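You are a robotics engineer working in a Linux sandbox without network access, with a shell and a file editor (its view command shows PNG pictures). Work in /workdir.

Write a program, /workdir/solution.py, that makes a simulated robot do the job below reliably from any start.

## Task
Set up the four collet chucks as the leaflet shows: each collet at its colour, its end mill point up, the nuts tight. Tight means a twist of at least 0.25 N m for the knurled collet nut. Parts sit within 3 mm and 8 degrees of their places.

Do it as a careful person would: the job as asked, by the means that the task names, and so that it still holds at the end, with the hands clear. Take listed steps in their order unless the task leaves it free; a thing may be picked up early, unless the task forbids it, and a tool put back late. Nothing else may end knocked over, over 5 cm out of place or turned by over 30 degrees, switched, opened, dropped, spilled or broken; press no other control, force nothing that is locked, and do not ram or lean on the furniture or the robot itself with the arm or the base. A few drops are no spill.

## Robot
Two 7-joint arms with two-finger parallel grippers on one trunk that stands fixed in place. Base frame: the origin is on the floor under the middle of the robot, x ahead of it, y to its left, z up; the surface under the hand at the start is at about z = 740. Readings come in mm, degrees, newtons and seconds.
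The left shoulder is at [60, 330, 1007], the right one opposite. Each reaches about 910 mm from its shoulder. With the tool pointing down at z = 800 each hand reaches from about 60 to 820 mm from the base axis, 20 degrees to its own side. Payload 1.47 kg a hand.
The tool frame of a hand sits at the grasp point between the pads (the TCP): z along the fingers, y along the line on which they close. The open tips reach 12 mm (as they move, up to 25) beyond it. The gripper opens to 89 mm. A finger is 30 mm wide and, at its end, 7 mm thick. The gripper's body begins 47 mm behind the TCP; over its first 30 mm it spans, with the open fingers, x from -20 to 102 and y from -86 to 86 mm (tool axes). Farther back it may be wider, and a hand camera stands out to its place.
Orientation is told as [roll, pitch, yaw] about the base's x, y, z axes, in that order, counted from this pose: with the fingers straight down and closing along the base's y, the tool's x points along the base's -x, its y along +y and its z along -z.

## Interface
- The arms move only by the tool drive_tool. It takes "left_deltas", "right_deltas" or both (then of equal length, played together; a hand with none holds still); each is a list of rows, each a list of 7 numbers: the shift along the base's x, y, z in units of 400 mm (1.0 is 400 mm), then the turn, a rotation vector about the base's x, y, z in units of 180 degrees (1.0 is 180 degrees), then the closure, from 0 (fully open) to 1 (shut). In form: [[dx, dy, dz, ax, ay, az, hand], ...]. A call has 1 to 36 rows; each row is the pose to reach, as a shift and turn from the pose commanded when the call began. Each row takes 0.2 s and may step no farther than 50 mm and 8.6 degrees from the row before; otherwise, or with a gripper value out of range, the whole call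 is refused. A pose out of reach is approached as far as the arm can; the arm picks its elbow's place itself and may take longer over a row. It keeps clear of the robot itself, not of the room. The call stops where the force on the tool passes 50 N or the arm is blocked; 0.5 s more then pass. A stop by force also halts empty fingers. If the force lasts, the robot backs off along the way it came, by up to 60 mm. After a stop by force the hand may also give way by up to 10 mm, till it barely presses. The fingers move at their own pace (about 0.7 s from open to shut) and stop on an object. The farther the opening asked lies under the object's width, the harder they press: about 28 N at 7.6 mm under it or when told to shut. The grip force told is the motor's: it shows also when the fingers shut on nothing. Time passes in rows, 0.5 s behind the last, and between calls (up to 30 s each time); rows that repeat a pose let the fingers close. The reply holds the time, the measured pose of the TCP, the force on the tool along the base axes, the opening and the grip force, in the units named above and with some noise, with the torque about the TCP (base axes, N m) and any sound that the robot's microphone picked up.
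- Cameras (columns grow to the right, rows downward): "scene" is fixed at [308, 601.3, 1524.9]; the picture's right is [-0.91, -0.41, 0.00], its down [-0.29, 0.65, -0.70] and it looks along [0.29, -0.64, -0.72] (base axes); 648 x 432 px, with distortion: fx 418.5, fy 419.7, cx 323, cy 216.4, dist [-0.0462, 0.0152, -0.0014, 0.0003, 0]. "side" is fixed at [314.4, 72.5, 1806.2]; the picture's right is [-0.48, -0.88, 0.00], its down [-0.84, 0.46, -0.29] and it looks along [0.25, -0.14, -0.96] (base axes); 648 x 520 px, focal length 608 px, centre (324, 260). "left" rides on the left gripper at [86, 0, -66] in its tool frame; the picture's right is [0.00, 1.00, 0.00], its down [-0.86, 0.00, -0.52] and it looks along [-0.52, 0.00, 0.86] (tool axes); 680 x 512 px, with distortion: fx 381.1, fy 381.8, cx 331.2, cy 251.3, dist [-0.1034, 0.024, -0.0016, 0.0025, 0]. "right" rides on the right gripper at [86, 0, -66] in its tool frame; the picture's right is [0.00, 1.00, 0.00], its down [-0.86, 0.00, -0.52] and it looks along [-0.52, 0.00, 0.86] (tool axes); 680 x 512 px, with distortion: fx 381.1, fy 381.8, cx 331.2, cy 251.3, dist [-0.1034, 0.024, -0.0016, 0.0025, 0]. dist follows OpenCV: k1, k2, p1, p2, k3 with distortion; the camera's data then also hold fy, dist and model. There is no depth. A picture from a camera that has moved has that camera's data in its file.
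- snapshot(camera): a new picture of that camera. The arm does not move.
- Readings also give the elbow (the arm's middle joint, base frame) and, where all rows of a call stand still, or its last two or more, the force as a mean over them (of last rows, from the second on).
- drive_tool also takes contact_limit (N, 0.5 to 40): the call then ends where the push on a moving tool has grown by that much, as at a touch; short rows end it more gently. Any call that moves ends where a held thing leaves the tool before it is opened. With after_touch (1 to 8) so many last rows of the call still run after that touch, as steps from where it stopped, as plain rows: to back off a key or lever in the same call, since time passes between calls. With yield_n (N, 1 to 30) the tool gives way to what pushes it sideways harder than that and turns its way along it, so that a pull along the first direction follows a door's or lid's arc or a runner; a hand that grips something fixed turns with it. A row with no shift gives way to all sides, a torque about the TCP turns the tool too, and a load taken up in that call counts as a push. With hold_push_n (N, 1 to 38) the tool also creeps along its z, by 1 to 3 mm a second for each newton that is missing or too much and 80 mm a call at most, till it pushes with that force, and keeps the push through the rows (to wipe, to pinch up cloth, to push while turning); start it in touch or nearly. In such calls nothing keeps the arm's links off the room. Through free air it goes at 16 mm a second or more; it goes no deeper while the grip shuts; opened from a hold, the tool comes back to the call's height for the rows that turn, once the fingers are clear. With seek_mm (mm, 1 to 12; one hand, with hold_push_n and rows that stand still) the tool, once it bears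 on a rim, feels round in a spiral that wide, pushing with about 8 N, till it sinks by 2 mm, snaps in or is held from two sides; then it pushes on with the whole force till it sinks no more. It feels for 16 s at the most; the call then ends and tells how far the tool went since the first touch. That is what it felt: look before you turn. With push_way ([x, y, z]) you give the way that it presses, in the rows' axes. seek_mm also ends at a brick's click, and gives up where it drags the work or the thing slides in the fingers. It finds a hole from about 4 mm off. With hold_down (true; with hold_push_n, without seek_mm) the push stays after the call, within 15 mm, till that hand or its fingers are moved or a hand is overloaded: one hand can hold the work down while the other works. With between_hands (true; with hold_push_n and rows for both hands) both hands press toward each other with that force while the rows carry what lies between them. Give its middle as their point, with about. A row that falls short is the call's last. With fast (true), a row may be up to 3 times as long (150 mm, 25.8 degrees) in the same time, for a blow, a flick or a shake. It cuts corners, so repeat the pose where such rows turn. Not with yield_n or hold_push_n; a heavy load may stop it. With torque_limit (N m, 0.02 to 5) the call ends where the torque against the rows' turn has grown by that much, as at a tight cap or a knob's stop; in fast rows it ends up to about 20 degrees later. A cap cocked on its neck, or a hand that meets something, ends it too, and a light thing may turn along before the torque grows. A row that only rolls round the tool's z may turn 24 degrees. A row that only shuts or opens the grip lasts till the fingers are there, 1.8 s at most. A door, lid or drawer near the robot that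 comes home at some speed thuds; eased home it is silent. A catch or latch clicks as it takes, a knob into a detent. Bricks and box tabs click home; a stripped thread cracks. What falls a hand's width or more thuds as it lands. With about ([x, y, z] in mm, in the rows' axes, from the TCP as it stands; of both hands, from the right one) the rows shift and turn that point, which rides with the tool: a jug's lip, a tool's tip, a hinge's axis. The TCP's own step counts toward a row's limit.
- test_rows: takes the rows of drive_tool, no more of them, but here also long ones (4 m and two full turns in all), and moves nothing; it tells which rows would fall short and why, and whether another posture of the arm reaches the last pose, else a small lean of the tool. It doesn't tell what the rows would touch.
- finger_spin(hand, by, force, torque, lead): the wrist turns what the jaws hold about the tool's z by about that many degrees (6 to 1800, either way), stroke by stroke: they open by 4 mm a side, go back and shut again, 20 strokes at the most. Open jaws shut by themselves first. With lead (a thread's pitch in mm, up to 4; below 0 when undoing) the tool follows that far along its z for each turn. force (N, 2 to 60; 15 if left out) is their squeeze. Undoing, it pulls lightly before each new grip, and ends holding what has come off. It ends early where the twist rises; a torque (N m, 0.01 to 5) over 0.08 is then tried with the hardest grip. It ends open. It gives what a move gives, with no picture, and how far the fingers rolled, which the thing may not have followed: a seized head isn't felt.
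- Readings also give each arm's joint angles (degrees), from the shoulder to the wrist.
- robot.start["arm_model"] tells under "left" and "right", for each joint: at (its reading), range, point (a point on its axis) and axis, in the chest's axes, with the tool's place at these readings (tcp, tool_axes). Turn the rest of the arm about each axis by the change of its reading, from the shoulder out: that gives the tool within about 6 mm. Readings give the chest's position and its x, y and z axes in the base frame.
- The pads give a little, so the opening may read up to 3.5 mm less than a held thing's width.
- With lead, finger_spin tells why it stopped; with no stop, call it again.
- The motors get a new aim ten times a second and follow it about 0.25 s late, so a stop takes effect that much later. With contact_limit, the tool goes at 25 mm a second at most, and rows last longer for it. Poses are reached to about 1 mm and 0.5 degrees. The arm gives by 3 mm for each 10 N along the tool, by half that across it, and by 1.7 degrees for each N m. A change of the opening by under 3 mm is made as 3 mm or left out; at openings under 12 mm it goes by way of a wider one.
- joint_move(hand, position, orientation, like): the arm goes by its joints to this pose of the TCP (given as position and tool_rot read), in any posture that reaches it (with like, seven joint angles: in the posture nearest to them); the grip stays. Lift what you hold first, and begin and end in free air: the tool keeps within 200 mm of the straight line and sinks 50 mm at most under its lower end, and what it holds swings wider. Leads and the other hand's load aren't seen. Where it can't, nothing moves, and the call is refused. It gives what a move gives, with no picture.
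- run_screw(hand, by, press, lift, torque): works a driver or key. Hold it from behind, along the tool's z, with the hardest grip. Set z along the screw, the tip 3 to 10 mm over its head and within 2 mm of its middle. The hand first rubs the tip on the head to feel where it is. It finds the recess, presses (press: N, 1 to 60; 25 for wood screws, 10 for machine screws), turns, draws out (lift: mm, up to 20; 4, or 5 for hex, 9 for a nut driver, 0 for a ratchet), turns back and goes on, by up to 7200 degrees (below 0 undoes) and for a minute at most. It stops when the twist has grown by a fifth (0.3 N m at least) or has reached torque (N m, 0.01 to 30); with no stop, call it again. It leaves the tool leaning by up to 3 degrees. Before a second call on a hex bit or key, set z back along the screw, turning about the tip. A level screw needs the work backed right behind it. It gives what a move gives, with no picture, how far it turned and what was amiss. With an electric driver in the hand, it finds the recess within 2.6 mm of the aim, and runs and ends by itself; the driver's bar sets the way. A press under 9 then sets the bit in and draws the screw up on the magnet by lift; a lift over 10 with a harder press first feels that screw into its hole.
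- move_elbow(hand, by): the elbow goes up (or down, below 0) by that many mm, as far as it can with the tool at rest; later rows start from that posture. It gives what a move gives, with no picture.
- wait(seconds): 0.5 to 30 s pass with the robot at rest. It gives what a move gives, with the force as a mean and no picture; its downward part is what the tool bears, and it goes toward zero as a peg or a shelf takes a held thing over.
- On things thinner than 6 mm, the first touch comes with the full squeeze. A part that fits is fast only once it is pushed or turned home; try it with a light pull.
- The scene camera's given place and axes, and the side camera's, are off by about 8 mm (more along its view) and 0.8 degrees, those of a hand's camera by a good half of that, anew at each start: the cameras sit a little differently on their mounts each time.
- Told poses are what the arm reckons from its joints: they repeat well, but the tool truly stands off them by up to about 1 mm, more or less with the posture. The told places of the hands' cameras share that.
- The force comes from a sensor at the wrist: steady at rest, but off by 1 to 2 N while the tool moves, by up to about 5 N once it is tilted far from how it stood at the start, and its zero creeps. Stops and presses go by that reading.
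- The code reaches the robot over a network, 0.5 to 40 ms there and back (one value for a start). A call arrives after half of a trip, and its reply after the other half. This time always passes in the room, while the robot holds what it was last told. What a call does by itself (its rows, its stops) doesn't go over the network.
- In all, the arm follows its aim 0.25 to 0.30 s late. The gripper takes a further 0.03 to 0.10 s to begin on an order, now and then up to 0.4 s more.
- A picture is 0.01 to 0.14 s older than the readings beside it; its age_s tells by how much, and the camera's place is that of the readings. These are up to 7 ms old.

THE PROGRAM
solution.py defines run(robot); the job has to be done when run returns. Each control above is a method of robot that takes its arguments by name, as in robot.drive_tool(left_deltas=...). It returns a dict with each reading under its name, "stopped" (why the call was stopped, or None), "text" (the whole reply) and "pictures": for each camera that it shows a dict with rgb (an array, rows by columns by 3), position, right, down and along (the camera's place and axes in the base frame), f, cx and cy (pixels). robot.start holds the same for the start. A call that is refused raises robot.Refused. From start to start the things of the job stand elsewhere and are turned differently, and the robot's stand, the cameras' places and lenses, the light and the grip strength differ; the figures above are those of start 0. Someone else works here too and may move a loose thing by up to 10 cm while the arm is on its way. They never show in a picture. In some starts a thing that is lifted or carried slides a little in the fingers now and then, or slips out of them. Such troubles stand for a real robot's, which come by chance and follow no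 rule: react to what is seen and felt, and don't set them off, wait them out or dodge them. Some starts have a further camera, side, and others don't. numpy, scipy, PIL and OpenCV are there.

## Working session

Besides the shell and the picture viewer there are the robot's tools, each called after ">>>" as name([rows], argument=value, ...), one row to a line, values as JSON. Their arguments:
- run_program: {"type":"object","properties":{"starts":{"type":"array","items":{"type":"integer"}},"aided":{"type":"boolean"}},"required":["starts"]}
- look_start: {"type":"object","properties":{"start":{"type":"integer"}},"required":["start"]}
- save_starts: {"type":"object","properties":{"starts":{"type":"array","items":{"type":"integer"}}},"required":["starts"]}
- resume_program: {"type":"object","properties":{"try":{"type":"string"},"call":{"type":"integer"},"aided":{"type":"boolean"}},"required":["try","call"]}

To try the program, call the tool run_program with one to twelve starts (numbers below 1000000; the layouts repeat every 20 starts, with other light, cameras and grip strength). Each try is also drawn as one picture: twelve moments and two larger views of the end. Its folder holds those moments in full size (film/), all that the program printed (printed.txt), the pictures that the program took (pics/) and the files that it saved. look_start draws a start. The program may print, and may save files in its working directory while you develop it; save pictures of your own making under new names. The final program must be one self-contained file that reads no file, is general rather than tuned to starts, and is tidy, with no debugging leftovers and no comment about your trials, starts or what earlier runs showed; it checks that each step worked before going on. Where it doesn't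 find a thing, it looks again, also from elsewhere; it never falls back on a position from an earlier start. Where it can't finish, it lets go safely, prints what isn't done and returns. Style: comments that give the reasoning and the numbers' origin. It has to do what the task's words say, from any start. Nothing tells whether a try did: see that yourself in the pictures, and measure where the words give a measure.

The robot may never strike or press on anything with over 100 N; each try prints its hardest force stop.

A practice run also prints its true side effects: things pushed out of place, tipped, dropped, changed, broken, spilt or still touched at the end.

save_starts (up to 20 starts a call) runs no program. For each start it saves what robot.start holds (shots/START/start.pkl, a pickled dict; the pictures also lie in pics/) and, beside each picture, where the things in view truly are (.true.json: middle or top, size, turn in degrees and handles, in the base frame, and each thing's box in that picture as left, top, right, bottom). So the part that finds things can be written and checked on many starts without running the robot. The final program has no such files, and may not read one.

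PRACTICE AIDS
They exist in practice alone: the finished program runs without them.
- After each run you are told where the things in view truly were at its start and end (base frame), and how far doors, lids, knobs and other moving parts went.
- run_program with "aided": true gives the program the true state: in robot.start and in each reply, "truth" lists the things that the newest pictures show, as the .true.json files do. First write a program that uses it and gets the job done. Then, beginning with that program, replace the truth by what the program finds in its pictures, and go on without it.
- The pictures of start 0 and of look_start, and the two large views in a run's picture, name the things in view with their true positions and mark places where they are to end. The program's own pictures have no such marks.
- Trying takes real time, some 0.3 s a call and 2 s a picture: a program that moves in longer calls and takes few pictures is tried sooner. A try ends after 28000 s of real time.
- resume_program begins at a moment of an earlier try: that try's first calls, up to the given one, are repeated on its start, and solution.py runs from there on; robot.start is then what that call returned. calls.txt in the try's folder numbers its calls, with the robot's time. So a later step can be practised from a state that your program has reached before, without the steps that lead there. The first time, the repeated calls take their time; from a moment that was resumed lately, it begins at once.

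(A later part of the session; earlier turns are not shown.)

```bash
cd /workdir && cat src/e*
```

```text
# ---------------------------------------------------------------- the parts

SPOT_CELL, SPOT_HEIGHTS = 3.0, np.arange(TABLE + 3, 870, 6.0)


# A band (from, to) that the pads can hold, its width, and how far fingers may reach toward the foot and toward the head.
Hold = namedtuple("Hold", "low high width lowest highest")


def ring(height, radius, turns):
    return np.stack(np.broadcast_arrays(radius * np.cos(turns), radius * np.sin(turns), height), axis=-1).reshape(-1, 3)


class Shape:
    """A turned part. Its outline runs round the cut through one wall as (height over the foot, radius, mark);
    a mark names the colour of the face that follows, with "|" in front where the corner shows as a circle."""

    ANGLE_STEP, EDGE_POINTS, FACE_POINTS = 6, 80, 20

    def __init__(self, kind, outline, markers, holds, lying_rise=0.0):
        self.kind, self.holds = kind, [Hold(*hold) for hold in holds]
        self.markers = markers         # (colour, height, radius) of patches that give the part away
        self.lying_rise = lying_rise   # the upward share of its axis when it lies on its side
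        self.outline = np.array([corner[:2] for corner in outline], float)
        self.length, self.radius = self.outline.max(0)
        self.outside = self.outline[:self.outline[:, 0].argmax() + 1]
        self.marks = [corner[2] for corner in outline]
        self.colours = sorted({mark.strip("|") for mark in self.marks} - {""})
        # The cut as a raster of quarter millimetres, a little lean so that no face hides itself, and 2 mm stout.
        cut = cv2.fillPoly(np.zeros((round(4 * self.length) + 25, round(4 * self.radius) + 13), np.uint8),
                           [np.round(4 * self.outline[:, ::-1] + [0, 12]).astype(np.int32)], 1)
        self.lean, self.stout = cv2.erode(cut, np.ones((3, 3), np.uint8)), cv2.dilate(cut, np.ones((17, 17), np.uint8))
        aspects = [self.aspect(math.radians(angle)) for angle in range(0, 181, self.ANGLE_STEP)]
        self.edges, self.faces, self.face_weights = (np.array(column, np.float32) for column in zip(*aspects))

    def radius_at(self, heights):
        return np.interp(heights, *self.outside.T)

    def aspect(self, angle):
        """What shows from this angle off the axis: points with tangents on the edges,
        and for each colour points on its faces, followed by as many just beside the part."""
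        eye = np.array([math.sin(angle) + 1e-6, 0, math.cos(angle)])

        def clear(points, solid, start):
            way = points[:, None, :3] + np.arange(start, self.length + 20)[:, None] * eye
            cell = np.round(4 * np.dstack([way[..., 2] + 3, np.hypot(way[..., 0], way[..., 1])])).astype(int)
            cell = np.clip(cell, 0, np.array(solid.shape) - 1)
            return points[~solid[cell[..., 0], cell[..., 1]].any(axis=1)]

        def spread(points, count, sizes=None):
            if not len(points):
                return np.zeros((count, 3))
            total = np.cumsum(np.ones(len(points)) if sizes is None else sizes)
            return points[np.searchsorted(total, (np.arange(count) + 0.5) / count * total[-1])]

        edges, faces, beside = [], {c: [] for c in self.colours}, {c: [] for c in self.colours}
        slopes = unit(np.roll(self.outline, -1, axis=0) - self.outline)
        for k, (a, mark) in enumerate(zip(self.outline, self.marks)):
            b, (rise, widening) = self.outline[(k + 1) % len(self.marks)], slopes[k]

            def facing(turns, slope=slopes[k]):
                return slope[0] * np.cos(turns) * eye[0] - slope[1] * eye[2]

            turns = np.linspace(0, 2 * np.pi, round(2 * np.pi * a[1]), endpoint=False)
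            if not mark.startswith("|"):   # a soft corner shows only where it is the part's contour
                turns = turns[(facing(turns) > 0) != (facing(turns, slopes[k - 1]) > 0)]
            edges.append(np.c_[ring(*a, turns), -np.sin(turns), np.cos(turns), 0 * turns])
            heights, radii = np.linspace(a, b, round(np.linalg.norm(b - a)) + 2)[1:-1].T
            grazing = widening * eye[2] / (rise * eye[0]) if rise > 0 else 2
            if abs(grazing) < 1:   # the two lines along which the eye grazes a cone
                for side in np.array([-1, 1]) * math.acos(grazing):
                    tangent = [widening * math.cos(side), widening * math.sin(side), rise]
                    edges.append(np.c_[ring(heights, radii, side), np.tile(tangent, (len(radii), 1))])
            if mark.strip("|"):
                turns = np.linspace(0, 2 * np.pi, 23, endpoint=False)
                faces[mark.strip("|")].append(ring(heights[:, None], radii[:, None], turns[facing(turns) > 0.35]))
                around = np.linspace(min(a[0], b[0]) - 3, max(a[0], b[0]) + 3, 5)[:, None]
                beside[mark.strip("|")].append(ring(around, self.radius_at(around) + 4, turns))
        edges = clear(np.vstack(edges), self.lean, 1.0)
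        faces = [clear(np.vstack(faces[c]), self.lean, 1.0) for c in self.colours]
        beside = [clear(np.vstack(beside[c]), self.stout, -self.length - 20) for c in self.colours]
        return (spread(edges, self.EDGE_POINTS, np.linalg.norm(np.cross(edges[:, 3:], eye), axis=1)),
                [np.vstack([spread(on, self.FACE_POINTS), spread(off, self.FACE_POINTS)]) for on, off in zip(faces, beside)],
                [min(1, len(on) / 30) for on in faces])

    def facing(self, view, feet, axes):
        """For parts at these poses: which aspect the view has of each, and that aspect's frame."""
        toward = unit(view.pose()[0] - feet - axes * self.length / 2)
        angle = np.degrees(np.arccos(np.clip(np.sum(toward * axes, axis=-1), -1, 1)))
        return np.round(angle / self.ANGLE_STEP).astype(int), frames_about(axes, toward)

    def rate(self, views, feet, axes, blur):
        """How well each pose explains the pictures: up to 1 for the agreement of the edges and 0.4 for that of the colours."""
        edge_sum = edge_count = colour_sum = colour_count = 0.0
        signs = np.repeat(np.float32([1, -1]), self.FACE_POINTS)
        for view in views:
            aspect, frames = self.facing(view, feet, axes)
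            frames, origins, edges = frames.astype(np.float32), feet[:, None].astype(np.float32), self.edges[aspect]
            points = origins + edges[..., :3] @ frames
            pixels = view.project(points)
            du, dv = np.moveaxis(view.project(points + 0.5 * edges[..., 3:] @ frames) - pixels, -1, 0)
            field = (view.pick(view.edge_field(blur), pixels) - 128) / 127
            agreement = (field[..., 0] * (dv * dv - du * du) - 2 * field[..., 1] * du * dv) / (du * du + dv * dv + 1e-9)
            seen = view.shows(points, pixels)
            edge_sum, edge_count = edge_sum + np.mean(agreement * seen, axis=1), edge_count + np.mean(seen, axis=1)
            for k, colour in enumerate(self.colours):
                points = origins + self.faces[aspect, k] @ frames
                pixels = view.project(points)
                seen, weight = view.shows(points, pixels), self.face_weights[aspect, k]
                if colour == "steel":   # bright while it lies and mirrors the ceiling; upright it mirrors the bench
                    colour, weight = "bright", weight * (1 - axes[:, 2] ** 2)
                colour_sum = colour_sum + weight * ((view.pick(view.likeness(colour), pixels) * seen) @ signs) / (255 * self.FACE_POINTS)
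                colour_count = colour_count + weight * np.mean(seen, axis=1)
        # Half a view of nothing is counted in, so that little evidence can't make a high mark.
        return edge_sum / (edge_count + 0.5) + 0.4 * colour_sum / (colour_count + 0.5)

    def rest_height(self, axes):
        """Height of the middle over a level surface that the part touches."""
        upward = axes[..., 2:]
        return np.max((self.length / 2 - self.outside[:, 0]) * upward + self.outside[:, 1] * np.sqrt(np.maximum(1 - upward ** 2, 0)), axis=-1)


def make_shapes():
    """Sizes in mm, measured in calibrated pictures of the parts."""
    shapes = {
        "chuck": Shape("chuck", [(0, 4, ""), (0, 8, "|steel"), (48, 15.9, ""), (48, 23, "|dark"), (53.3, 23, "|"), (57, 19.5, ""),
                                 (60.5, 23, "|dark"), (65.7, 23, "|dark"), (65.7, 16, "|steel"), (88, 16, "|"), (103, 16, ""),
                                 (104, 15.4, "|"), (104, 13.2, "|"), (72, 8, ""), (72, 4, "")],
                       [("foreign", 64, 20), ("bright", 78, 12)], [(68, 104, 32, 70, 102), (48, 66, 46, 42, 72)]),
        "nut": Shape("nut", [(0, 16.3, "|dark"), (0, 19.6, "|"), (1.5, 21, "dark"), (15, 21, "dark"), (22, 16.8, "|dark"), (22, 8.6, "|"),
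                             (18, 8.6, "|"), (18, 16.3, "dark")], [("foreign", 11, 16)], [(1.5, 15, 42, 3, 18)])}
    for colour, bore, length, flutes, coat in zip(COLOURS, (6, 8, 10, 12), (57, 63, 72, 83), (16, 20, 22, 24), ("dark", "gold", "dark", "bright")):
        r = bore / 2
        shapes[f"{colour} collet"] = Shape(
            "collet", [(0, r, "|bright"), (0, 8.8, "|steel"), (24.5, 12.5, ""), (26.6, 12.2, "|" + colour), (31, 12.7, colour),
                       (34, 11.3, "|" + colour), (34, r, "|")], [(colour, 31, 9), ("foreign", 17, 11)], [(24, 32, 25.4, 21.5, 33)], 0.15)
        shapes[f"{colour} mill"] = Shape(
            "mill", [(0, 0, ""), (0, r, "|steel"), (length - flutes, r, "|" + coat), (length, r, coat), (length, 0, "")],
            [("foreign", length - flutes / 2, r), ("bright", 3, r)],
            [(0, length, bore, length - 22, 22), (0, length, bore, length / 2 - 15, length / 2 + 15)])
    return shapes


class Part:
    def __init__(self, name, shape, foot, axis):
        self.name, self.shape, self.foot, self.axis = name, shape, np.array(foot, float), unit(axis)
        self.score = 0.0       # how well it matched the pictures
        self.sure = False      # whether its attitude is known well enough to plan a grasp
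        self.socket = None     # the block's socket, once it is fitted there

    def moved(self, foot, axis):
        return Part(self.name, self.shape, foot, axis)

    def at(self, height):
        return self.foot + height * self.axis

    def middle(self):
        return self.at(self.shape.length / 2)

    def surface(self):
        """Points all over the outside, about 3 mm apart."""
        shape = self.shape
        heights = np.linspace(0.01, shape.length - 0.01, round(shape.length / 3) + 1)[:, None]
        turns = np.linspace(0, 2 * np.pi, round(2 * shape.radius) + 2, endpoint=False)
        return self.foot + ring(heights, shape.radius_at(heights), turns) @ frames_about(self.axis, UP)

    def depth_of(self, points):
        """How far inside the part's outer surface each point lies (below 0 outside)."""
        heights = (points - self.foot) @ self.axis
        radii = np.linalg.norm(points - self.foot - heights[..., None] * self.axis, axis=-1)
        return np.minimum(self.shape.radius_at(heights) - radii, np.minimum(heights, self.shape.length - heights))

    def overlaps(self, other):
        apart = np.linalg.norm(self.middle() - other.middle())
        if not 5 < apart < (self.shape.length + other.shape.length) / 2 + 25:
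            return apart <= 5
        return max(np.mean(self.depth_of(other.surface()) > 1), np.mean(other.depth_of(self.surface()) > 1)) > 0.08

    def fit(self, views, reaches, ways=None, pivot=None):
        """Move the part onto the edges in the views. Each of the ways is a shift (mm) and a turn (degrees) about the
        pivot, as large as a pixel's worth of evidence may make it; if none are given the part is free."""
        shape, foot, axis = self.shape, self.foot, self.axis
        pivot = self.middle() if pivot is None else pivot
        if ways is None:
            ways = np.vstack([3.3 * np.eye(3, 6), np.c_[np.zeros((2, 3)), 20 * frames_about(axis, UP)[:2]]])

        def pose(values):
            move = values @ ways
            tilt = turn(move[3:])
            return pivot + move[:3] + tilt @ (foot - pivot), tilt @ axis

        def edges(values, view):
            aspect, frame = shape.facing(view, *pose(values))
            local = shape.edges[aspect]

            def model(changed):
                foot, tilted = pose(changed)
                moved = frames_about(tilted, frame[0])
                return foot + local[:, :3] @ moved, local[:, 3:] @ moved, view.mount
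            return model

        self.foot, self.axis = pose(fit_edges(views, np.zeros(len(ways)), edges, reaches, 1.0)[0])


def best_views(views, point, count=5):
    """The nearest views that show a point and its surroundings."""
    around = point + 20 * np.array([[0, 0, 0], [1, 0, 0], [-1, 0, 0], [0, 1, 0], [0, -1, 0]])
    ranked = [(np.linalg.norm(view.pose()[0] - point) / share, k) for k, view in enumerate(views)
              for share in [view.shows(around).mean()] if share > 0.5]
    return [views[k] for _, k in sorted(ranked)[:count]]


def colour_volume(views, covers, colour, low, high):
    """For each place over the bench, in layers: how much of this colour the views that show it see there."""
    size = tuple(int(n) for n in (high - low)[::-1] / SPOT_CELL)
    total, seen = np.zeros((2, len(SPOT_HEIGHTS), *size[::-1]), np.float32)
    for view, cover in zip(views, covers):
        likeness = view.likeness(colour)
        for k, z in enumerate(SPOT_HEIGHTS):
            plane = view.plane(low, z, SPOT_CELL)
            shown = cv2.warpPerspective(cover, plane, size, flags=cv2.WARP_INVERSE_MAP, borderValue=255) < z - 700
            total[k] += shown * cv2.warpPerspective(likeness, plane, size, flags=cv2.WARP_INVERSE_MAP | cv2.INTER_LINEAR)
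            seen[k] += shown
    return total / (255 * (seen + 0.7))


def marker_spots(volume, radius, low):
    """Places in a colour volume with a patch of this size, the clearest first."""
    contrast = np.array([cv2.GaussianBlur(layer, (0, 0), 0.65 * radius / SPOT_CELL)
                         - 0.9 * cv2.GaussianBlur(layer, (0, 0), 1.6 * radius / SPOT_CELL) for layer in volume])
    span = 2 * round(max(radius, 6) / SPOT_CELL) + 1
    peaks = np.argwhere((contrast == ndimage.maximum_filter(contrast, (5, span, span))) & (contrast > 0.02))
    peaks = peaks[np.argsort(-contrast[tuple(peaks.T)])]
    return np.c_[low + SPOT_CELL * peaks[:, 1:], SPOT_HEIGHTS[peaks[:, 0]]]
```

```bash
cd /workdir && cat src/f*
```

```text
# ---------------------------------------------------------------- the bench and all that is on it

KINDS = ("chuck", "collet", "mill", "nut")   # in the leaflet's order
# Height of each part's foot when it is fitted, and how deep it stands in a fixture's holes.
SEATS = {"chuck": 754.0, "collet": 833.0, "mill": 833.0, "nut": 850.0}
NUT_ON_THREAD = 4.0   # a nut that is set on and not yet turned stands this much higher
UNTURNED = {"chuck": (0, KEY_HEIGHT), "collet": (0,), "mill": (0,), "nut": (NUT_ON_THREAD,)}
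HOLE_DEPTH = {("tray", "collet"): 10, ("tray", "mill"): 10, ("rack", "chuck"): 48, ("block", "chuck"): 48}
TRAY_COLUMNS, TRAY_ROWS, RACK_PITCH = (-102, -34, 34, 102), {"mill": 62, "collet": 2, "nut": 64}, 40


def part_name(kind, socket):
    return f"{COLOURS[socket]} {kind}" if kind in ("collet", "mill") else kind


class Bench:
    CELL = 4.0

    def __init__(self):
        self.shapes = make_shapes()
        self.fixtures, self.parts, self.ghosts = {}, [], []
        self.grid = area_grid(self.CELL)
        self.low, self.high = np.array([250.0, -515.0]), np.array([950.0, 515.0])   # cautious bounds till it is measured
        self.mat = np.zeros(self.grid.shape[:2], bool)
        self.leaflet = np.zeros(self.grid.shape[:2], np.float32)

    def cell(self, points):
        index = np.round((points[..., :2] - AREA[0]) / self.CELL).astype(int)
        return tuple(np.clip(index[..., k], 0, self.mat.shape[k] - 1) for k in (0, 1))

    def inside(self, points, margin=0.0):
        return np.all((points[..., :2] > self.low + margin) & (points[..., :2] < self.high - margin), axis=-1)

    def measure(self, views):
        """The bench reaches as far as its green mat. The leaflet is the large pale patch on it."""
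        plane = self.grid + UP * TABLE
        mat, pale, count = np.zeros((3, *self.mat.shape))
        for view in views:
            view.hide_behind([fixture.box(25) for fixture in self.fixtures.values()])
            pixels = view.project(plane)
            seen = view.shows(plane, pixels)
            mat, count = mat + seen * view.pick(view.likeness("mat"), pixels), count + seen
            pale = np.maximum(pale, seen * view.pick(view.likeness("bright"), pixels))
        self.mat = mat > 150 * np.maximum(count, 1)
        wide = ndimage.binary_opening(self.mat, np.ones((9, 9)))
        if wide.sum() < 10000:
            raise Trouble("the bench isn't in view")
        inside = self.grid[np.ix_(wide.sum(axis=1) > 60, wide.sum(axis=0) > 15)][..., :2]
        self.low, self.high = inside[0, 0], np.array([self.high[0], inside[-1, -1, 1]])   # its back is out of reach
        paper = ndimage.binary_closing((pale > 100) & ~self.mat & self.inside(self.grid), np.ones((5, 11)))   # over its print
        paper = ndimage.binary_dilation(ndimage.binary_opening(paper, np.ones((9, 25))), np.ones((5, 9)))
        # It leans back from its lower edge by 20 degrees or more, and is about 300 mm high.
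        behind = np.cumsum(np.maximum.accumulate(paper, axis=0), axis=0) * self.CELL
        self.leaflet = np.minimum(behind / math.tan(math.radians(20)), 320).astype(np.float32)

    def locate(self, name, views):
        """Find a fixture, where it was or anywhere else; gives the share of its edges that was found."""
        guesses = [guess for guess in (self.fixtures.get(name), find_fixture(name, views)) if guess]
        if not guesses:
            return 0.0
        for view in views:
            view.hide_behind([])
        shares = [guess.fit(views, (10, 6, 3, 2)) for guess in guesses]
        self.fixtures[name] = guesses[int(np.argmax(shares))]
        self.follow_block()
        return max(shares)

    def support(self, points, kind=None, upright=False):
        """Height of what lies under each point; an upright part may stand deeper, in a hole."""
        level = np.full(points.shape[:-1], TABLE)
        for name, fixture in self.fixtures.items():
            local = np.abs(fixture.local(points))
            over = (local[..., 0] < fixture.length) & (local[..., 1] < fixture.width)
            if name == "block":
                level[(local[..., 0] < BLOCK_PLATE[0]) & (local[..., 1] < BLOCK_PLATE[1])] = BLOCK_PLATE[2]
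            if name == "rack":   # open underneath
                over &= points[..., 2] > fixture.top - 25
            level = np.where(over, fixture.top - HOLE_DEPTH.get((name, kind), 0) * upright, level)
        return level

    def holder(self, part):
        """The fixture that a part stands in or lies on, if any."""
        for fixture in self.fixtures.values():
            x, y, z = fixture.local(part.middle())
            if abs(x) < fixture.length and abs(y) < fixture.width and z > -10:
                return fixture
        return None

    def way_out(self, part):
        """The level shift along its axis that brings a lying part out from under the rack's top."""
        rack, points = self.fixtures.get("rack"), part.surface()
        if not rack or self.holder(part) or abs(part.axis[2]) > 0.7:
            return np.zeros(3)
        shifts = (distance * sign * unit(flat(part.axis)) for distance in range(0, 200, 5) for sign in (1, -1))
        return next((shift for shift in shifts if not np.all(np.abs(rack.local(points + shift)[:, :2]) < [rack.length + 5, rack.width + 5], axis=1).any()),
                    np.zeros(3))

    def unmoved(self, fixture, views):
        """Whether a fixture stands where it did, as far as the views can tell. The block, where a millimetre counts,
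        is also given the pose that they show, which takes the arm's own small errors in."""
        points, before = fixture.place(fixture.edges[:, :3]), fixture.pose
        if sum(view.shows(points).sum() for view in views) < 35:
            return True
        share = fixture.fit(views, (8, 5, 3, 2), [1, 1, 15])   # a close view of one end tells little about the yaw
        unmoved = share > 0.4 and np.abs(fixture.place(fixture.edges[:, :3]) - points).max() < 7
        if not unmoved or fixture.name != "block":
            fixture.pose = before
        self.follow_block()
        return unmoved

    def fitted(self, socket=None):
        return [part for part in self.parts if part.socket is not None and socket in (None, part.socket)]

    def seat(self, kind, socket):
        return at_height(self.fixtures["block"].socket(socket), SEATS[kind])

    def blocks(self, part, kind, socket):
        """Whether a loose part is in the way of fitting one of this kind."""
        offsets = part.surface() - self.seat(kind, socket)
        return np.any((np.hypot(*offsets.T[:2]) < 16) & (offsets[:, 2] > 0))

    def follow_block(self):
        for part in self.fitted():
            part.foot = at_height(self.seat(part.shape.kind, part.socket), part.foot[2])

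    def missing(self):
        return Counter(part_name(kind, socket) for kind in KINDS for socket in range(4)) - Counter(part.name for part in self.parts)

    def veil(self, views, others=(), but=None):
        """Tell the views what is hidden in them: by the fixtures' tops, the fitted parts but one, and these others."""
        solids = [fixture.corners() for fixture in self.fixtures.values()]
        for part in [*(part for part in self.fitted() if part is not but), *others]:
            points = part.surface()
            # A chuck is far from convex, so it goes in as its nose and its flange.
            solids += [points[part.shape.radius_at((points - part.foot) @ part.axis) > 20], points[(points - part.foot) @ part.axis > 66]] \
                if part.shape.kind == "chuck" else [points]
        for view in views:
            view.hide_behind(solids)

    def unexplained(self, view, with_block):
        """The view's cover, widened by all that is known: what lies beyond the bench, the leaflet, the parts, the block."""
        bare = np.uint8(255) * (self.inside(self.grid, 6) & (self.leaflet == 0))
        bare = cv2.warpPerspective(bare, view.plane(AREA[0], TABLE, self.CELL), view.free.shape[::-1], flags=cv2.INTER_NEAREST)
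        known = [part.surface() for part in self.parts]
        if with_block:
            block = self.fixtures["block"]
            for a, b, top in ((block.length, block.width, block.top), BLOCK_PLATE):
                known.append(block.place(box_corners((-a - 2, -b - 2, TABLE - block.top), (a + 2, b + 2, top + 2 - block.top))))
        for points in known:
            view.paint(bare, points, 0)
        return np.maximum(view.cover, 255 - bare)

    def rate(self, shape, views, feet, axes, blur=1.0):
        """A mark for each pose of a loose part, about 0.5 to 1 for a true one: sunk into something it loses much, afloat a little."""
        middles, upright = feet + axes * shape.length / 2, np.abs(axes[:, 2]) > 0.96
        under = middles[:, 2] - shape.rest_height(axes)
        gap = under - self.support(middles, shape.kind, upright)
        afloat = np.minimum(np.abs(gap), np.abs(under - self.support(middles)))
        marks = shape.rate(views, feet, axes, blur) - 0.02 * np.maximum(-gap - 3, 0) - 0.005 * np.clip(afloat - 3, 0, 30)
        if shape.kind == "mill":   # any long edge looks much like one, but goes on beyond its ends
            marks -= 0.3 * sum(np.maximum(shape.rate(views, feet + way * (shape.length + 3) * axes, axes, blur) - 0.1, 0) for way in (-1, 1))
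        return marks

    def judge(self, part, views):
        part.score = float(self.rate(part.shape, views, part.foot[None], part.axis[None])[0])
        return part.score

    def slide(self, part, views, reach, directions=(AHEAD, LEFT)):
        """Shift a part along these directions, by up to reach, to where it matches the views best; gives its mark there."""
        directions = np.array(directions)
        shifts = np.array(list(itertools.product(np.arange(-reach, reach + 0.1, 1.5), repeat=len(directions)))) @ directions
        marks = part.shape.rate(views, part.foot + shifts, np.tile(part.axis, (len(shifts), 1)), 2.0)
        part.foot = part.foot + shifts[np.argmax(marks - 0.004 * np.linalg.norm(shifts, axis=1))]
        part.fit(views, (3, 2, 1.5), np.c_[3.3 * directions, 0 * directions])
        return float(part.shape.rate(views, part.foot[None], part.axis[None], 1.0)[0])

    def search(self, name, views, spot, height):
        """The likeliest pose of a part whose axis, at this height over its foot, passes the spot.
        Guesses at every attitude climb side by side, and the weaker ones drop out round by round."""
        shape, rng = self.shapes[name], np.random.default_rng(0)
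        z = np.linspace(-0.99, 0.99, 60)
        axes = np.vstack([ring(z, np.sqrt(1 - z * z), 2.4 * np.arange(60)), ring(0, 1, np.radians(np.arange(0, 360, 6))), [UP] * 10, [-UP] * 6])
        points = np.tile(spot, (len(axes), 1))
        resting = self.support(spot) + shape.rest_height(axes) + (height - shape.length / 2) * axes[:, 2]
        points[::2, 2] = resting[::2]
        lever = max(height, shape.length - height, 25)
        for tries, shift, tilt, blur, keep in ((10, 4, 0, 3.0, 36), (20, 3, 3, 3.0, 16), (32, 1.8, 1.8, 1.0, 8), (40, 1, 1, 1.0, 3)):
            noise = rng.normal(size=(len(axes), tries, 7))
            noise[:, 0] = 0
            new_axes = unit(axes[:, None] + noise[..., :3] * tilt / lever)
            new_points = points[:, None] + shift * (noise[..., 3:6] + noise[..., 6:] * axes[:, None] * lever / 35)
            score = self.rate(shape, views, (new_points - height * new_axes).reshape(-1, 3), new_axes.reshape(-1, 3), blur).reshape(-1, tries)
            kept = np.argsort(-score.max(axis=1))[:keep]
            axes, points = (array[kept, score.argmax(axis=1)[kept]] for array in (new_axes, new_points))
        parts = [Part(name, shape, point - height * axis, axis) for point, axis in zip(points, axes)]
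        for part in parts:
            part.fit(views, (3, 2, 1.5))
        return self.settled(max(parts, key=lambda part: self.judge(part, views)), views)

    def settled(self, part, views):
        """Pictures leave height and tilt loose; if resting squarely on its support fits about as well, the part does that."""
        shape, middle, standing = part.shape, part.middle(), abs(part.axis[2]) > 0.8
        rise = np.sign(part.axis[2]) if standing else shape.lying_rise
        level = float(self.support(middle))
        if abs(part.axis[2] - rise) > 0.35 or not standing and self.support(np.array([part.foot, part.at(shape.length)])).max() > level:
            return part
        axis = math.sqrt(1 - rise ** 2) * heading(bearing(part.axis)) + rise * UP
        guesses = [part.moved(at_height(middle, z + shape.rest_height(axis)) - axis * shape.length / 2, axis)
                   for z in {level, float(self.support(middle, shape.kind, standing))}]
        for guess in guesses:
            self.slide(guess, views, 6)
            guess.fit(views, (3, 2, 1.5), np.diag([3.3, 3.3, 0, 0, 0, 10])[[0, 1, 5]])
        best = max(guesses, key=lambda guess: self.judge(guess, views))
        return best if best.score > part.score - 0.06 else part

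    def standing(self, name, views, feet):
        """Guesses for a part that stands upright at about one of these places."""
        guesses = []
        for foot in feet:
            part = Part(name, self.shapes[name], foot, UP)
            good = best_views(views, part.at(0.7 * part.shape.length))
            if good:
                part.score = self.slide(part, good, 3)
                guesses.append(part)
        return guesses

    def homes(self, kind):
        """The places where parts of a kind are kept. The tray's outline doesn't tell which way round it stands."""
        holder, holes = ("rack", itertools.product((-RACK_PITCH, RACK_PITCH), repeat=2)) if kind == "chuck" \
            else ("tray", itertools.product(TRAY_COLUMNS, (-TRAY_ROWS[kind], TRAY_ROWS[kind])))
        return [self.fixtures[holder].place([x, y, -HOLE_DEPTH.get((holder, kind), 0)]) for x, y in holes if holder in self.fixtures]

    def open_seats(self, kind):
        """The places on the block where a part of this kind would come to rest if it were let go over them."""
        return [self.seat(kind, socket) + rise * UP for socket in range(4) if len(self.fitted(socket)) == KINDS.index(kind)
                for rise in UNTURNED[kind]]

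    def strays(self, views, low, high, with_block, count):
        """Guesses for the missing parts, from the clearest few patches of their markers that nothing known explains."""
        covers, volumes, guesses = [self.unexplained(view, with_block) for view in views], {}, []
        for name, number in self.missing().items():
            for colour, height, radius in self.shapes[name].markers:
                if colour not in volumes:
                    volumes[colour] = colour_volume(views, covers, colour, low, high)
                spots = marker_spots(volumes[colour], radius, low)
                spots = spots[(self.leaflet[self.cell(spots + 10 * AHEAD)] == 0) & (spots[:, 2] > self.support(spots) + 1)]
                for spot in spots[:count + number - 1]:
                    good = best_views(views, spot)
                    if good:
                        guesses.append(self.search(name, good, spot, height))
        return guesses

    def adopt(self, guesses, least):
        """Take the best guesses as the missing parts, if they reach the least mark and are in no other's place."""
        # A stray chuck shows the slots that its outline lacks, which costs it some of its mark. What once proved false counts less.
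        marks = [guess.score + 0.12 * (guess.name == "chuck" and not guess.sure)
                 - 0.2 * sum(ghost.name == guess.name and ghost.overlaps(guess) for ghost in self.ghosts) for guess in guesses]
        for mark, guess in sorted(zip(marks, guesses), key=lambda pair: -pair[0]):
            if mark > least and self.missing()[guess.name] and self.inside(guess.middle()) \
                    and not any(guess.overlaps(part) for part in self.parts):
                self.parts.append(guess)

    def take_stock(self, views, near=None, reach=60.0):
        """Forget the loose parts that the views show (near a place, if one is given), and find all missing ones afresh."""
        self.veil(views)
        low, high, earlier = self.low, self.high, []
        if near is not None:
            low, high = np.maximum(low, near[:2] - reach), np.minimum(high, near[:2] + reach)
        else:
            for part in [part for part in self.parts if part.socket is None]:
                good = best_views(views, part.middle())
                if len(good) > 1:
                    self.parts.remove(part)
                    earlier.append(part.moved(part.foot, part.axis))
                    self.slide(earlier[-1], good, 3)
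                    self.judge(earlier[-1], good)

        def standing(places):
            return [guess for name in self.missing() for guess in self.standing(
                name, views, [foot for foot in places(self.shapes[name].kind) if np.all((foot[:2] > low) & (foot[:2] < high))])]

        stored = standing(self.homes)
        for guess in stored:
            guess.sure = True
        self.adopt(stored, 0.3)   # an empty hole gets 0.2
        # What is clear is taken first, as each part found makes the fainter ones stand out.
        guesses = earlier + standing(self.open_seats)
        for with_block, count, least in ((True, 4, 0.6), (True, 6, 0.5), (False, 6, 0.25)):
            if self.missing():
                guesses += self.strays(views, low, high, with_block, count if near is None else 2)
                self.adopt(guesses, least)
```

```bash
cd /workdir && cat src/g*
```

```text
# ---------------------------------------------------------------- planning

# A tool pose (p, R), the place above it where the hand comes in, and the arm's posture there.
# Costs are in one currency: a millimetre of lacking clearance is worth about one.
Stance = namedtuple("Stance", "cost p R above q", defaults=(None,))

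# How far over its seat a part may be let go: by then its socket guides it.
SLACK = {"chuck": 14.0, "collet": 12.0, "mill": 8.0, "nut": 6.0}
# A nut is turned with the tool upright, which at that height reaches 705 mm from its shoulder at full stretch.
COMFORT = 690.0
LEEWAY = 44.0   # the block may be drawn nearer by this much; the task allows 50 mm


class Grasp:
    """How a part sits in a hand: its foot and axis in the tool frame."""

    def __init__(self, part, foot, axis, width, opening):
        self.part, self.foot, self.axis, self.width, self.opening = part, foot, axis, width, opening

    def note(self, part, p, R):
        """Take over the pose of a part between the pads, which centre it and square it up."""
        axis = part.axis @ R
        self.axis = unit(axis * (LEFT if abs(axis[1]) > 0.8 else 1 - LEFT))
        self.foot = (part.middle() - p) @ R * (1 - LEFT) - self.axis * part.shape.length / 2

    def carried(self, p, R):
        return self.part.moved(p + R @ self.foot, R @ self.axis)

    def pose(self, foot, axis, closing):
        """The tool's pose with the part at this foot and axis, and the jaws closing along this direction."""
        R = frames_about(axis, closing).T @ frames_about(self.axis, LEFT)
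        return foot - R @ self.foot, R

    def lean(self):
        """The angle between the fingers and the part's axis; 0 from straight over its head."""
        return math.degrees(math.acos(np.clip(-self.axis[2], -1, 1)))

    def purchase(self, hold):
        """The length of the hold's band that lies well within the pads, which are 30 by 40 mm."""
        x, _, z = (self.foot + np.arange(hold.low + 0.5, hold.high)[:, None] * self.axis).T
        tip = tip_reach(self.width)
        return float(np.sum(ramp(np.minimum(15 - np.abs(x), np.minimum(tip - z, z - tip + 40)), 0.5, 2.5)))


def side_holds(part, lean):
    """Tool poses, each with a cost and its hold, that have the jaws across a part and the fingers
    at this angle to its axis (above 0: the camera toward its head)."""
    sin, cos = math.sin(math.radians(lean)), math.cos(math.radians(lean))
    axis, beyond = np.array([sin, 0, -cos]), np.array([math.copysign(1, sin) * cos, 0, abs(sin)])
    for rank, hold in enumerate(part.shape.holds):
        # The finger's corner goes as far as the hold allows, and a slanting finger crosses the axis.
        station = hold.lowest + 15 * abs(sin) if abs(lean) <= 90 else hold.highest - 15 * abs(sin)
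        grasp = Grasp(part, tip_reach(hold.width) * UP - station * axis - 12 * abs(sin) * beyond, axis, hold.width, 0)
        for angle in range(0, 360, 15):
            yield 8 * rank, hold, *grasp.pose(part.foot, part.axis, heading(angle) @ frames_about(part.axis, UP))


def end_holds(part):
    """The like with the jaws on a part's two ends, for one that has rolled against something. They needn't be quite in line with it."""
    hold, outer = Hold(0, 14, part.shape.length, 0, 0), 13 + min(part.shape.radius, 5)
    if hold.width < FULL_OPENING - 5:
        for sense, slew, lean in itertools.product((1, -1), (0, -4, 4, -8, 8, -13, 13, -19, 19), (0, -8, 8, -18, 18, -30, 30, -45, 45)):
            closing = turn(UP * slew) @ part.axis * sense
            R = turn(closing * lean) @ frames_about(closing, -UP)[[1, 2, 0]].T
            for across in np.outer((1, -1), (3, 8, outer - 5, outer - 3.5, outer - 2, outer - 1)).ravel():
                yield 0.05 * abs(lean) + 0.2 * abs(slew) + 0.2 * abs(across), hold, part.middle() - R @ [across, 0, tip_reach(hold.width) - 10], R


def strain(q):
    """Cost of a posture: a swung elbow, a twisted or straight wrist, and a stretched arm, the more so with no reach left for corrections."""
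    return (0.05 * abs(q[2]) + 0.02 * abs(q[4]) + 0.1 * max(40 - abs(q[5]), 0) + 0.02 * max(abs(q[6]) - 60, 0)
            + 0.2 * max(65 - q[3], 0) + 1.5 * max(48 - q[3], 0))


class Room:
    """What the arms keep clear of: the bench's surfaces, and a cloud of points on all that stands on it."""

    FAR = 40.0   # gaps beyond this aren't measured

    def __init__(self, bench, without=None):
        self.bench = bench
        leaflet = (bench.grid + UP * (TABLE + bench.leaflet[..., None]))[:, ::3][bench.leaflet[:, ::3] > 0]
        self.cloud = np.vstack([leaflet, *(fixture.rims() for fixture in bench.fixtures.values()),
                                *(part.surface() for part in bench.parts if part is not without)])

    def near(self, points, reach=FAR):
        high = self.cloud[self.cloud[:, 2] > points[:, 2].min() - reach]
        return high[np.all((high > points.min(0) - reach) & (high < points.max(0) + reach), axis=1)]

    def wall_gap(self, points):
        """A wall may stand at either end of the bench, with a window frame 30 mm proud of it higher up."""
        return np.min(np.minimum(points[:, 1] - self.bench.low[1], self.bench.high[1] - points[:, 1]) - 30 * ramp(points[:, 2], 900, 950))

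    def floor_gap(self, points):
        return np.min(points[:, 2] - self.bench.support(points))

    def hand_gap(self, p, R, opening, cloud=None):
        low, high, corners = hand_boxes(opening)
        corners = corners.reshape(-1, 3) @ R.T + p
        local = ((self.near(corners) if cloud is None else cloud) - p) @ R
        return min(np.maximum(low[:, None] - local, local - high[:, None]).max(axis=2).min(initial=self.FAR), self.wall_gap(corners))

    def hand_floor_gap(self, p, R, opening):
        return self.floor_gap(hand_boxes(opening)[2].reshape(-1, 3) @ R.T + p)

    def way_gap(self, p, R, way, opening):
        """The hand's least gap on its way in to a pose."""
        return min(self.hand_gap(p + way * rise, R, opening) for rise in (0, 8, 18, 30, 45, 65))

    def part_gap(self, part):
        return -part.depth_of(self.near(part.surface())).max(initial=-self.FAR)

    def link_gap(self, arm, q):
        links = arm.links(q)
        near = self.near(links, self.FAR + LINK_RADIUS)
        gap = np.linalg.norm(near - links[:, None], axis=2).min(initial=self.FAR + LINK_RADIUS)
        # The robot refuses to bring a link within some 220 mm of the other shoulder or the waiting hand.
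        other = np.linalg.norm(np.array([arm.shoulder, arm.rest]) * [1, -1, 1] - links[:, None], axis=2).min()
        return min(gap - 15, self.floor_gap(links) - 15, self.wall_gap(links) - 12, other - 180) - LINK_RADIUS - arm.caution

    def tool_gap(self, arm, p, R):
        """The gap of the hand as it is now, with its load, at this pose."""
        opening = round(arm.width)
        gap = min(self.hand_gap(p, R, opening), self.hand_floor_gap(p, R, opening))
        if arm.grasp:
            load = arm.grasp.carried(p, R)
            gap = min(gap, self.part_gap(load), self.floor_gap(load.surface()))
        return gap

    def best_stance(self, arm, stances, suits=None):
        """The cheapest of the stances, with the strain of the arm counted in; None if the arm can take none."""
        best = None
        for stance in sorted(stances, key=lambda stance: stance.cost):
            if best and stance.cost > best.cost - 0.5:
                break
            for q in arm.postures(stance.above, stance.R):
                low = arm.posture(stance.p, stance.R, q)
                gap = -1 if low is None else min(self.link_gap(arm, q), self.link_gap(arm, low))
                if gap > 0 and (not suits or suits(stance, low)):
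                    cost = stance.cost + max(strain(q), strain(low)) + 0.15 * max(20 - gap, 0) + 0.005 * np.abs(q - arm.q).max()
                    if not best or cost < best.cost:
                        best = stance._replace(cost=cost, q=q)
                    if gap > 10:
                        break
        return best

    def perches(self, arm, p, R, q, wish):
        """Stances over a pose, best about the wished rise, from which the arm may swing away; nearer the shoulder where need be."""
        inward, found = unit(flat(arm.shoulder - p)), []
        for rise in (0, 25, 50, 80, 120, 170, 230):
            for pull in (0, 0.4, 0.8):
                above = p + rise * (UP + pull * inward)
                high = arm.posture(above, R, q)
                if high is not None and self.link_gap(arm, high) > min(self.link_gap(arm, q), 0) - 5:
                    gaps = [self.tool_gap(arm, p + (above - p) * share, R) for share in np.linspace(0, 1, 2 + rise // 15)]
                    if min(gaps) > min(gaps[0], 10) - 3:
                        found.append(Stance(abs(rise - wish) + 20 * max(24 - gaps[-1], 0), p, R, above, high))
                    break
        return found or [Stance(0, p, R, p, q)]

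    def swing_clear(self, arm, a, b):
        """Whether the arm stays clear going straight from one set of joint angles to another."""
        sweep = np.abs(b - a) @ [12, 12, 7, 9, 4, 5, 2]   # about how many mm each joint's degree moves the hand
        gaps = np.array([(self.tool_gap(arm, *arm.forward(q)[:2]), self.link_gap(arm, q)) for q in (a, b)])
        least = np.minimum(gaps.min(axis=0) - 3, [18, -3])
        return all(self.tool_gap(arm, *arm.forward(q)[:2]) > least[0] and self.link_gap(arm, q) > least[1]
                   for q in np.linspace(a, b, 3 + int(sweep / 30))[1:-1])

    def route(self, arm, goal, refusals):
        """A clear way to a stance: a perch to rise to, the postures to swing through, and a perch to come down from.
        It is as low as can be; where the robot has refused that, higher, and then roundabout."""
        wish = 80 * min(refusals, 2)
        pairs = sorted(itertools.product(self.perches(arm, arm.p, arm.R, arm.q, wish), self.perches(arm, goal.above, goal.R, goal.q, wish)),
                       key=lambda pair: pair[0].cost + pair[1].cost)
        for start, end in pairs if refusals < 3 else ():
            if self.swing_clear(arm, start.q, end.q):
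                return start, [end.q], end
        # By way of a posture drawn at random, farther and farther off the straight way.
        rng = np.random.default_rng(refusals)
        for spread in np.linspace(8 + 3 * refusals, 40, 150):
            start, end = pairs[rng.integers(len(pairs))]
            via = np.clip((start.q + end.q) / 2 + spread * rng.normal(size=7), arm.limits[:, 0] + 15, arm.limits[:, 1] - 15)
            if via[3] > 45 and self.tool_gap(arm, *arm.forward(via)[:2]) > 24 and self.link_gap(arm, via) > 0 \
                    and self.swing_clear(arm, start.q, via) and self.swing_clear(arm, via, end.q):
                return start, [via, end.q], end
        raise Trouble(f"the {arm.side} arm finds no clear way")

    def off_the_wall(self, arm):
        """The posture that the steepest way out leads to, for an arm that stands too near a wall."""
        def gap(q):
            return min(self.link_gap(arm, q), self.tool_gap(arm, *arm.forward(q)[:2]) - 20)

        q, steps = arm.q, np.c_[list(itertools.product((0, -2, 2), repeat=3)), np.zeros((27, 4))]
        for _ in range(30):
            if gap(q) < 0:
                q = max(q + steps, key=gap)
        return q

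    def lookout(self, arm, target, distance, side, slant):
        """A stance whose camera looks at the target, from slant degrees off the vertical toward the bearing side.
        Where that can't be, the camera comes nearer to the middle of the arm's range."""
        wish = target + distance * (math.cos(math.radians(slant)) * UP + math.sin(math.radians(slant)) * heading(side))
        easy = np.array([500, 0.6 * arm.shoulder[1], 1040])
        for pull in (0, 0.12, 0.25, 0.4, 0.6, 0.8):
            eye, stances = wish + pull * (easy - wish), []
            for roll in range(-150, 181, 30):
                R = frames_about(unit(target - eye), heading(side - 90 + roll)).T @ CAMERA_AXES.T
                p = eye - R @ CAMERA_PLACE
                if R[2, 2] < -0.4 and self.tool_gap(arm, p, R) > 25:
                    stances.append(Stance(0.07 * abs(roll), p, R, p))
            stance = self.best_stance(arm, stances)
            if stance:
                return stance
        return None

    def grasps(self, part, holds):
        """Those of the holds that there is room for, as stances, each with its grasp. The room is one without that part."""
        surface, found = part.surface(), []
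        for cost, hold, p, R in holds:
            if R[2, 2] > -0.55 or abs(R[2, 1]) > 0.55:   # from above, with the jaws about level
                continue
            way = unit(UP - R[2, 1] * R[:, 1])
            # Only a thin end mill needs the tips right down on the bench.
            lack = max((0.5 if part.shape.kind == "mill" else 2.5) - self.hand_floor_gap(p, R, hold.width), 0) / way[2]
            for rise, spare in itertools.product((lack, lack + 3, lack + 7), (20, 11)):
                at, grasp = p + rise * way, Grasp(part, None, None, hold.width, min(hold.width + spare, FULL_OPENING))
                grasp.note(part, at, R)
                purchase = grasp.purchase(hold)
                if purchase < 3.5 or self.hand_gap(at, R, hold.width, surface) < -2:
                    break
                if self.hand_floor_gap(at, R, grasp.opening) < 0.3:
                    continue
                gap = min(self.way_gap(at, R, way, grasp.opening), self.hand_gap(at, R, hold.width) + 2,
                          *(self.hand_gap(at + way * up, R, grasp.opening, surface) + 3 for up in (0, 15, 30)))
                if gap > 1.5:
                    flaws = max(8 - purchase, 0) + 1.5 * max(7 - gap, 0) + 2 * (spare < 20) + 12 * abs(R[2, 1])
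                    found.append((Stance(cost + flaws, at, R, at + 50 * way), grasp))
                    if gap > 5:
                        break
        return found

    def fittings(self, grasp, socket):
        """Stances in which a grasp puts its part on its seat."""
        kind, block = grasp.part.shape.kind, self.bench.fixtures["block"]
        top = max([block.top + KEY_HEIGHT] + [part.at(part.shape.length)[2] for part in self.bench.fitted(socket)])
        stances = []
        for angle in range(0, 360, 15):
            p, R = grasp.pose(self.bench.seat(kind, socket), UP, heading(block.pose[2] + angle))
            loose = p + SLACK[kind] * UP
            gap = min(self.way_gap(loose, R, UP, grasp.opening), self.hand_floor_gap(loose, R, grasp.width),
                      self.hand_gap(loose, R, grasp.width) + 8)
            if gap > 3 and R[2, 2] < 0.1:
                stances.append(Stance(max(12 - gap, 0), p, R, p + (top + 18 - SEATS[kind]) * UP))
        return stances

    @cached_property
    def spots(self):
        """Places of bare mat that both arms reach easily, the roomiest first."""
        bench = self.bench
        taken = ~bench.inside(bench.grid) | ~ndimage.binary_closing(bench.mat, np.ones((21, 21))) | (bench.support(bench.grid + UP * 900) > TABLE)
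        taken[bench.cell(self.cloud)] = True
        room = ndimage.distance_transform_edt(~taken) * bench.CELL
        merit = np.minimum(room, 110) - 0.15 * np.linalg.norm(bench.grid - [400, 0, 0], axis=-1)
        spots = []
        for _ in range(4):
            spots.append(bench.grid[np.unravel_index(merit.argmax(), merit.shape)] + UP * TABLE)
            merit[np.linalg.norm(flat(spots[-1]) - bench.grid, axis=-1) < 70] = -np.inf
        return spots

    def set_downs(self, arm, grasp):
        """Stances that leave a grasp's part on the bench: standing if the grasp allows, else lying with its head to the arm,
        and failing that in any way that brings it down low."""
        shape, stances = grasp.part.shape, []
        for rank, spot in enumerate(self.spots):
            attitudes = [(0, UP, heading(angle)) for angle in range(0, 360, 30) if shape.kind != "mill"]
            for angle in (0, -45, 45, -90, 90):
                head = heading(bearing(arm.shoulder - spot) + angle)
                attitudes += [(8 + 0.04 * abs(angle), head, np.cross(head, UP) * sign) for sign in (1, -1)]
            poses = [(cost, *grasp.pose(spot + shape.rest_height(axis) * UP - axis * shape.length / 2, axis, closing))
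                     for cost, axis, closing in attitudes if grasp.axis[1] == 0]
            for yaw, lean in itertools.product(range(0, 360, 90), (0, -30, 30)):
                R = tool_axes(yaw, lean)
                load = grasp.carried(np.zeros(3), R)
                under = shape.rest_height(load.axis) - load.middle()[2]
                fall = max(-(hand_boxes(grasp.width)[2] @ R[2]).min() - under, 0)
                poses.append((25 + fall + 0.05 * abs(lean), spot + (under + fall) * UP, R))
            for cost, p, R in poses:
                if R[2, 2] < -0.55 and self.hand_floor_gap(p, R, grasp.width) > -3 \
                        and min(self.way_gap(p, R, UP, grasp.opening), self.part_gap(grasp.carried(p, R))) > 12:
                    stances.append(Stance(cost + rank, p, R, p + 40 * UP))
        return stances

    def block_goals(self, arms, home):
        """Poses near its home to which the block can be dragged to bring its sockets nearer, the best first."""
        block = self.bench.fixtures["block"]
        others = [part.surface() for part in self.bench.parts if part.socket is None]
        others += [fixture.rims() for fixture in self.bench.fixtures.values() if fixture is not block]
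        others = np.vstack([*others, self.bench.grid[self.bench.leaflet > 0][::5]])

        def gap(pose):
            local = np.abs((others - [*pose[:2], 0]) @ turn(UP * pose[2]))
            plate = block.place(box_corners((-BLOCK_PLATE[0], -BLOCK_PLATE[1], 0), (*BLOCK_PLATE[:2], 0)), pose)
            return min(np.max(local[:, :2] - BLOCK_PLATE[:2], axis=1).min(), plate[:, 0].min() - self.bench.low[0])

        moves = np.array([(*(length * heading(angle))[:2], yaw) for length in (LEEWAY / 2, 0.75 * LEEWAY, LEEWAY)
                          for angle in range(90, 271, 10) for yaw in range(-20, 21, 5)])
        least, now, goals = min(gap(block.pose) - 1.5, 8), stretch(block, block.pose, arms), []
        for pose in home + moves:
            reach, move = stretch(block, pose, arms), pose - block.pose
            if reach < now - 4 and all(gap(block.pose + move * share) > least for share in np.linspace(0.1, 1, 6)):
                goals.append((max(reach, COMFORT - 30) + 0.1 * np.linalg.norm(move[:2]) + 3 * abs(move[2]) + max(25 - gap(pose), 0), pose))
        return [pose for _, pose in sorted(goals, key=lambda goal: goal[0])]

    def block_hold(self, arm, goal):
        """A stance with the jaws across the block's body, from which the arm can drag it to the goal."""
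        block, stances = self.bench.fixtures["block"], []
        for station, flip, lean in itertools.product(range(-120, 121, 40), (0, 180), (0, 25, 45)):
            R = tool_axes(block.pose[2] + flip, lean)
            p = block.place([station, 0, -22])
            gap = min(self.way_gap(p, R, UP, FULL_OPENING), self.hand_floor_gap(p, R, 2 * block.width + 2))
            if gap > 3:
                stances.append(Stance(0.04 * abs(station) + 0.1 * lean + max(8 - gap, 0), p, R, p + 90 * UP))

        def suits(stance, q):
            for p, R in dragged(block, stance.p, stance.R, goal, 6):
                turned, q = q[6], arm.posture(p, R, q)
                if q is None or abs(q[6] - turned) > 90 or self.link_gap(arm, q) < 0 or others.hand_gap(p, R, FULL_OPENING) < 5:
                    return False
            return True

        others = Room(self.bench)
        others.cloud = others.cloud[np.any(np.abs(block.local(others.cloud)[:, :2]) > np.add(BLOCK_PLATE[:2], 1), axis=1)]
        return self.best_stance(arm, stances, suits)


def stretch(block, pose, arms):
    """With the block at this pose: how far its least handy socket is from the nearer shoulder."""
    return max(min(np.linalg.norm(flat(block.place([x, 0, 0], pose) - arm.shoulder)) for arm in arms) for x in SOCKETS)


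def dragged(block, p, R, goal, count):
    """The poses of a tool that holds the block on its way to the goal."""
    held = block.local(p)
    return [(block.place(held, pose), turn(UP * (pose[2] - block.pose[2])) @ R) for pose in np.linspace(block.pose, goal, count + 1)[1:]]
```

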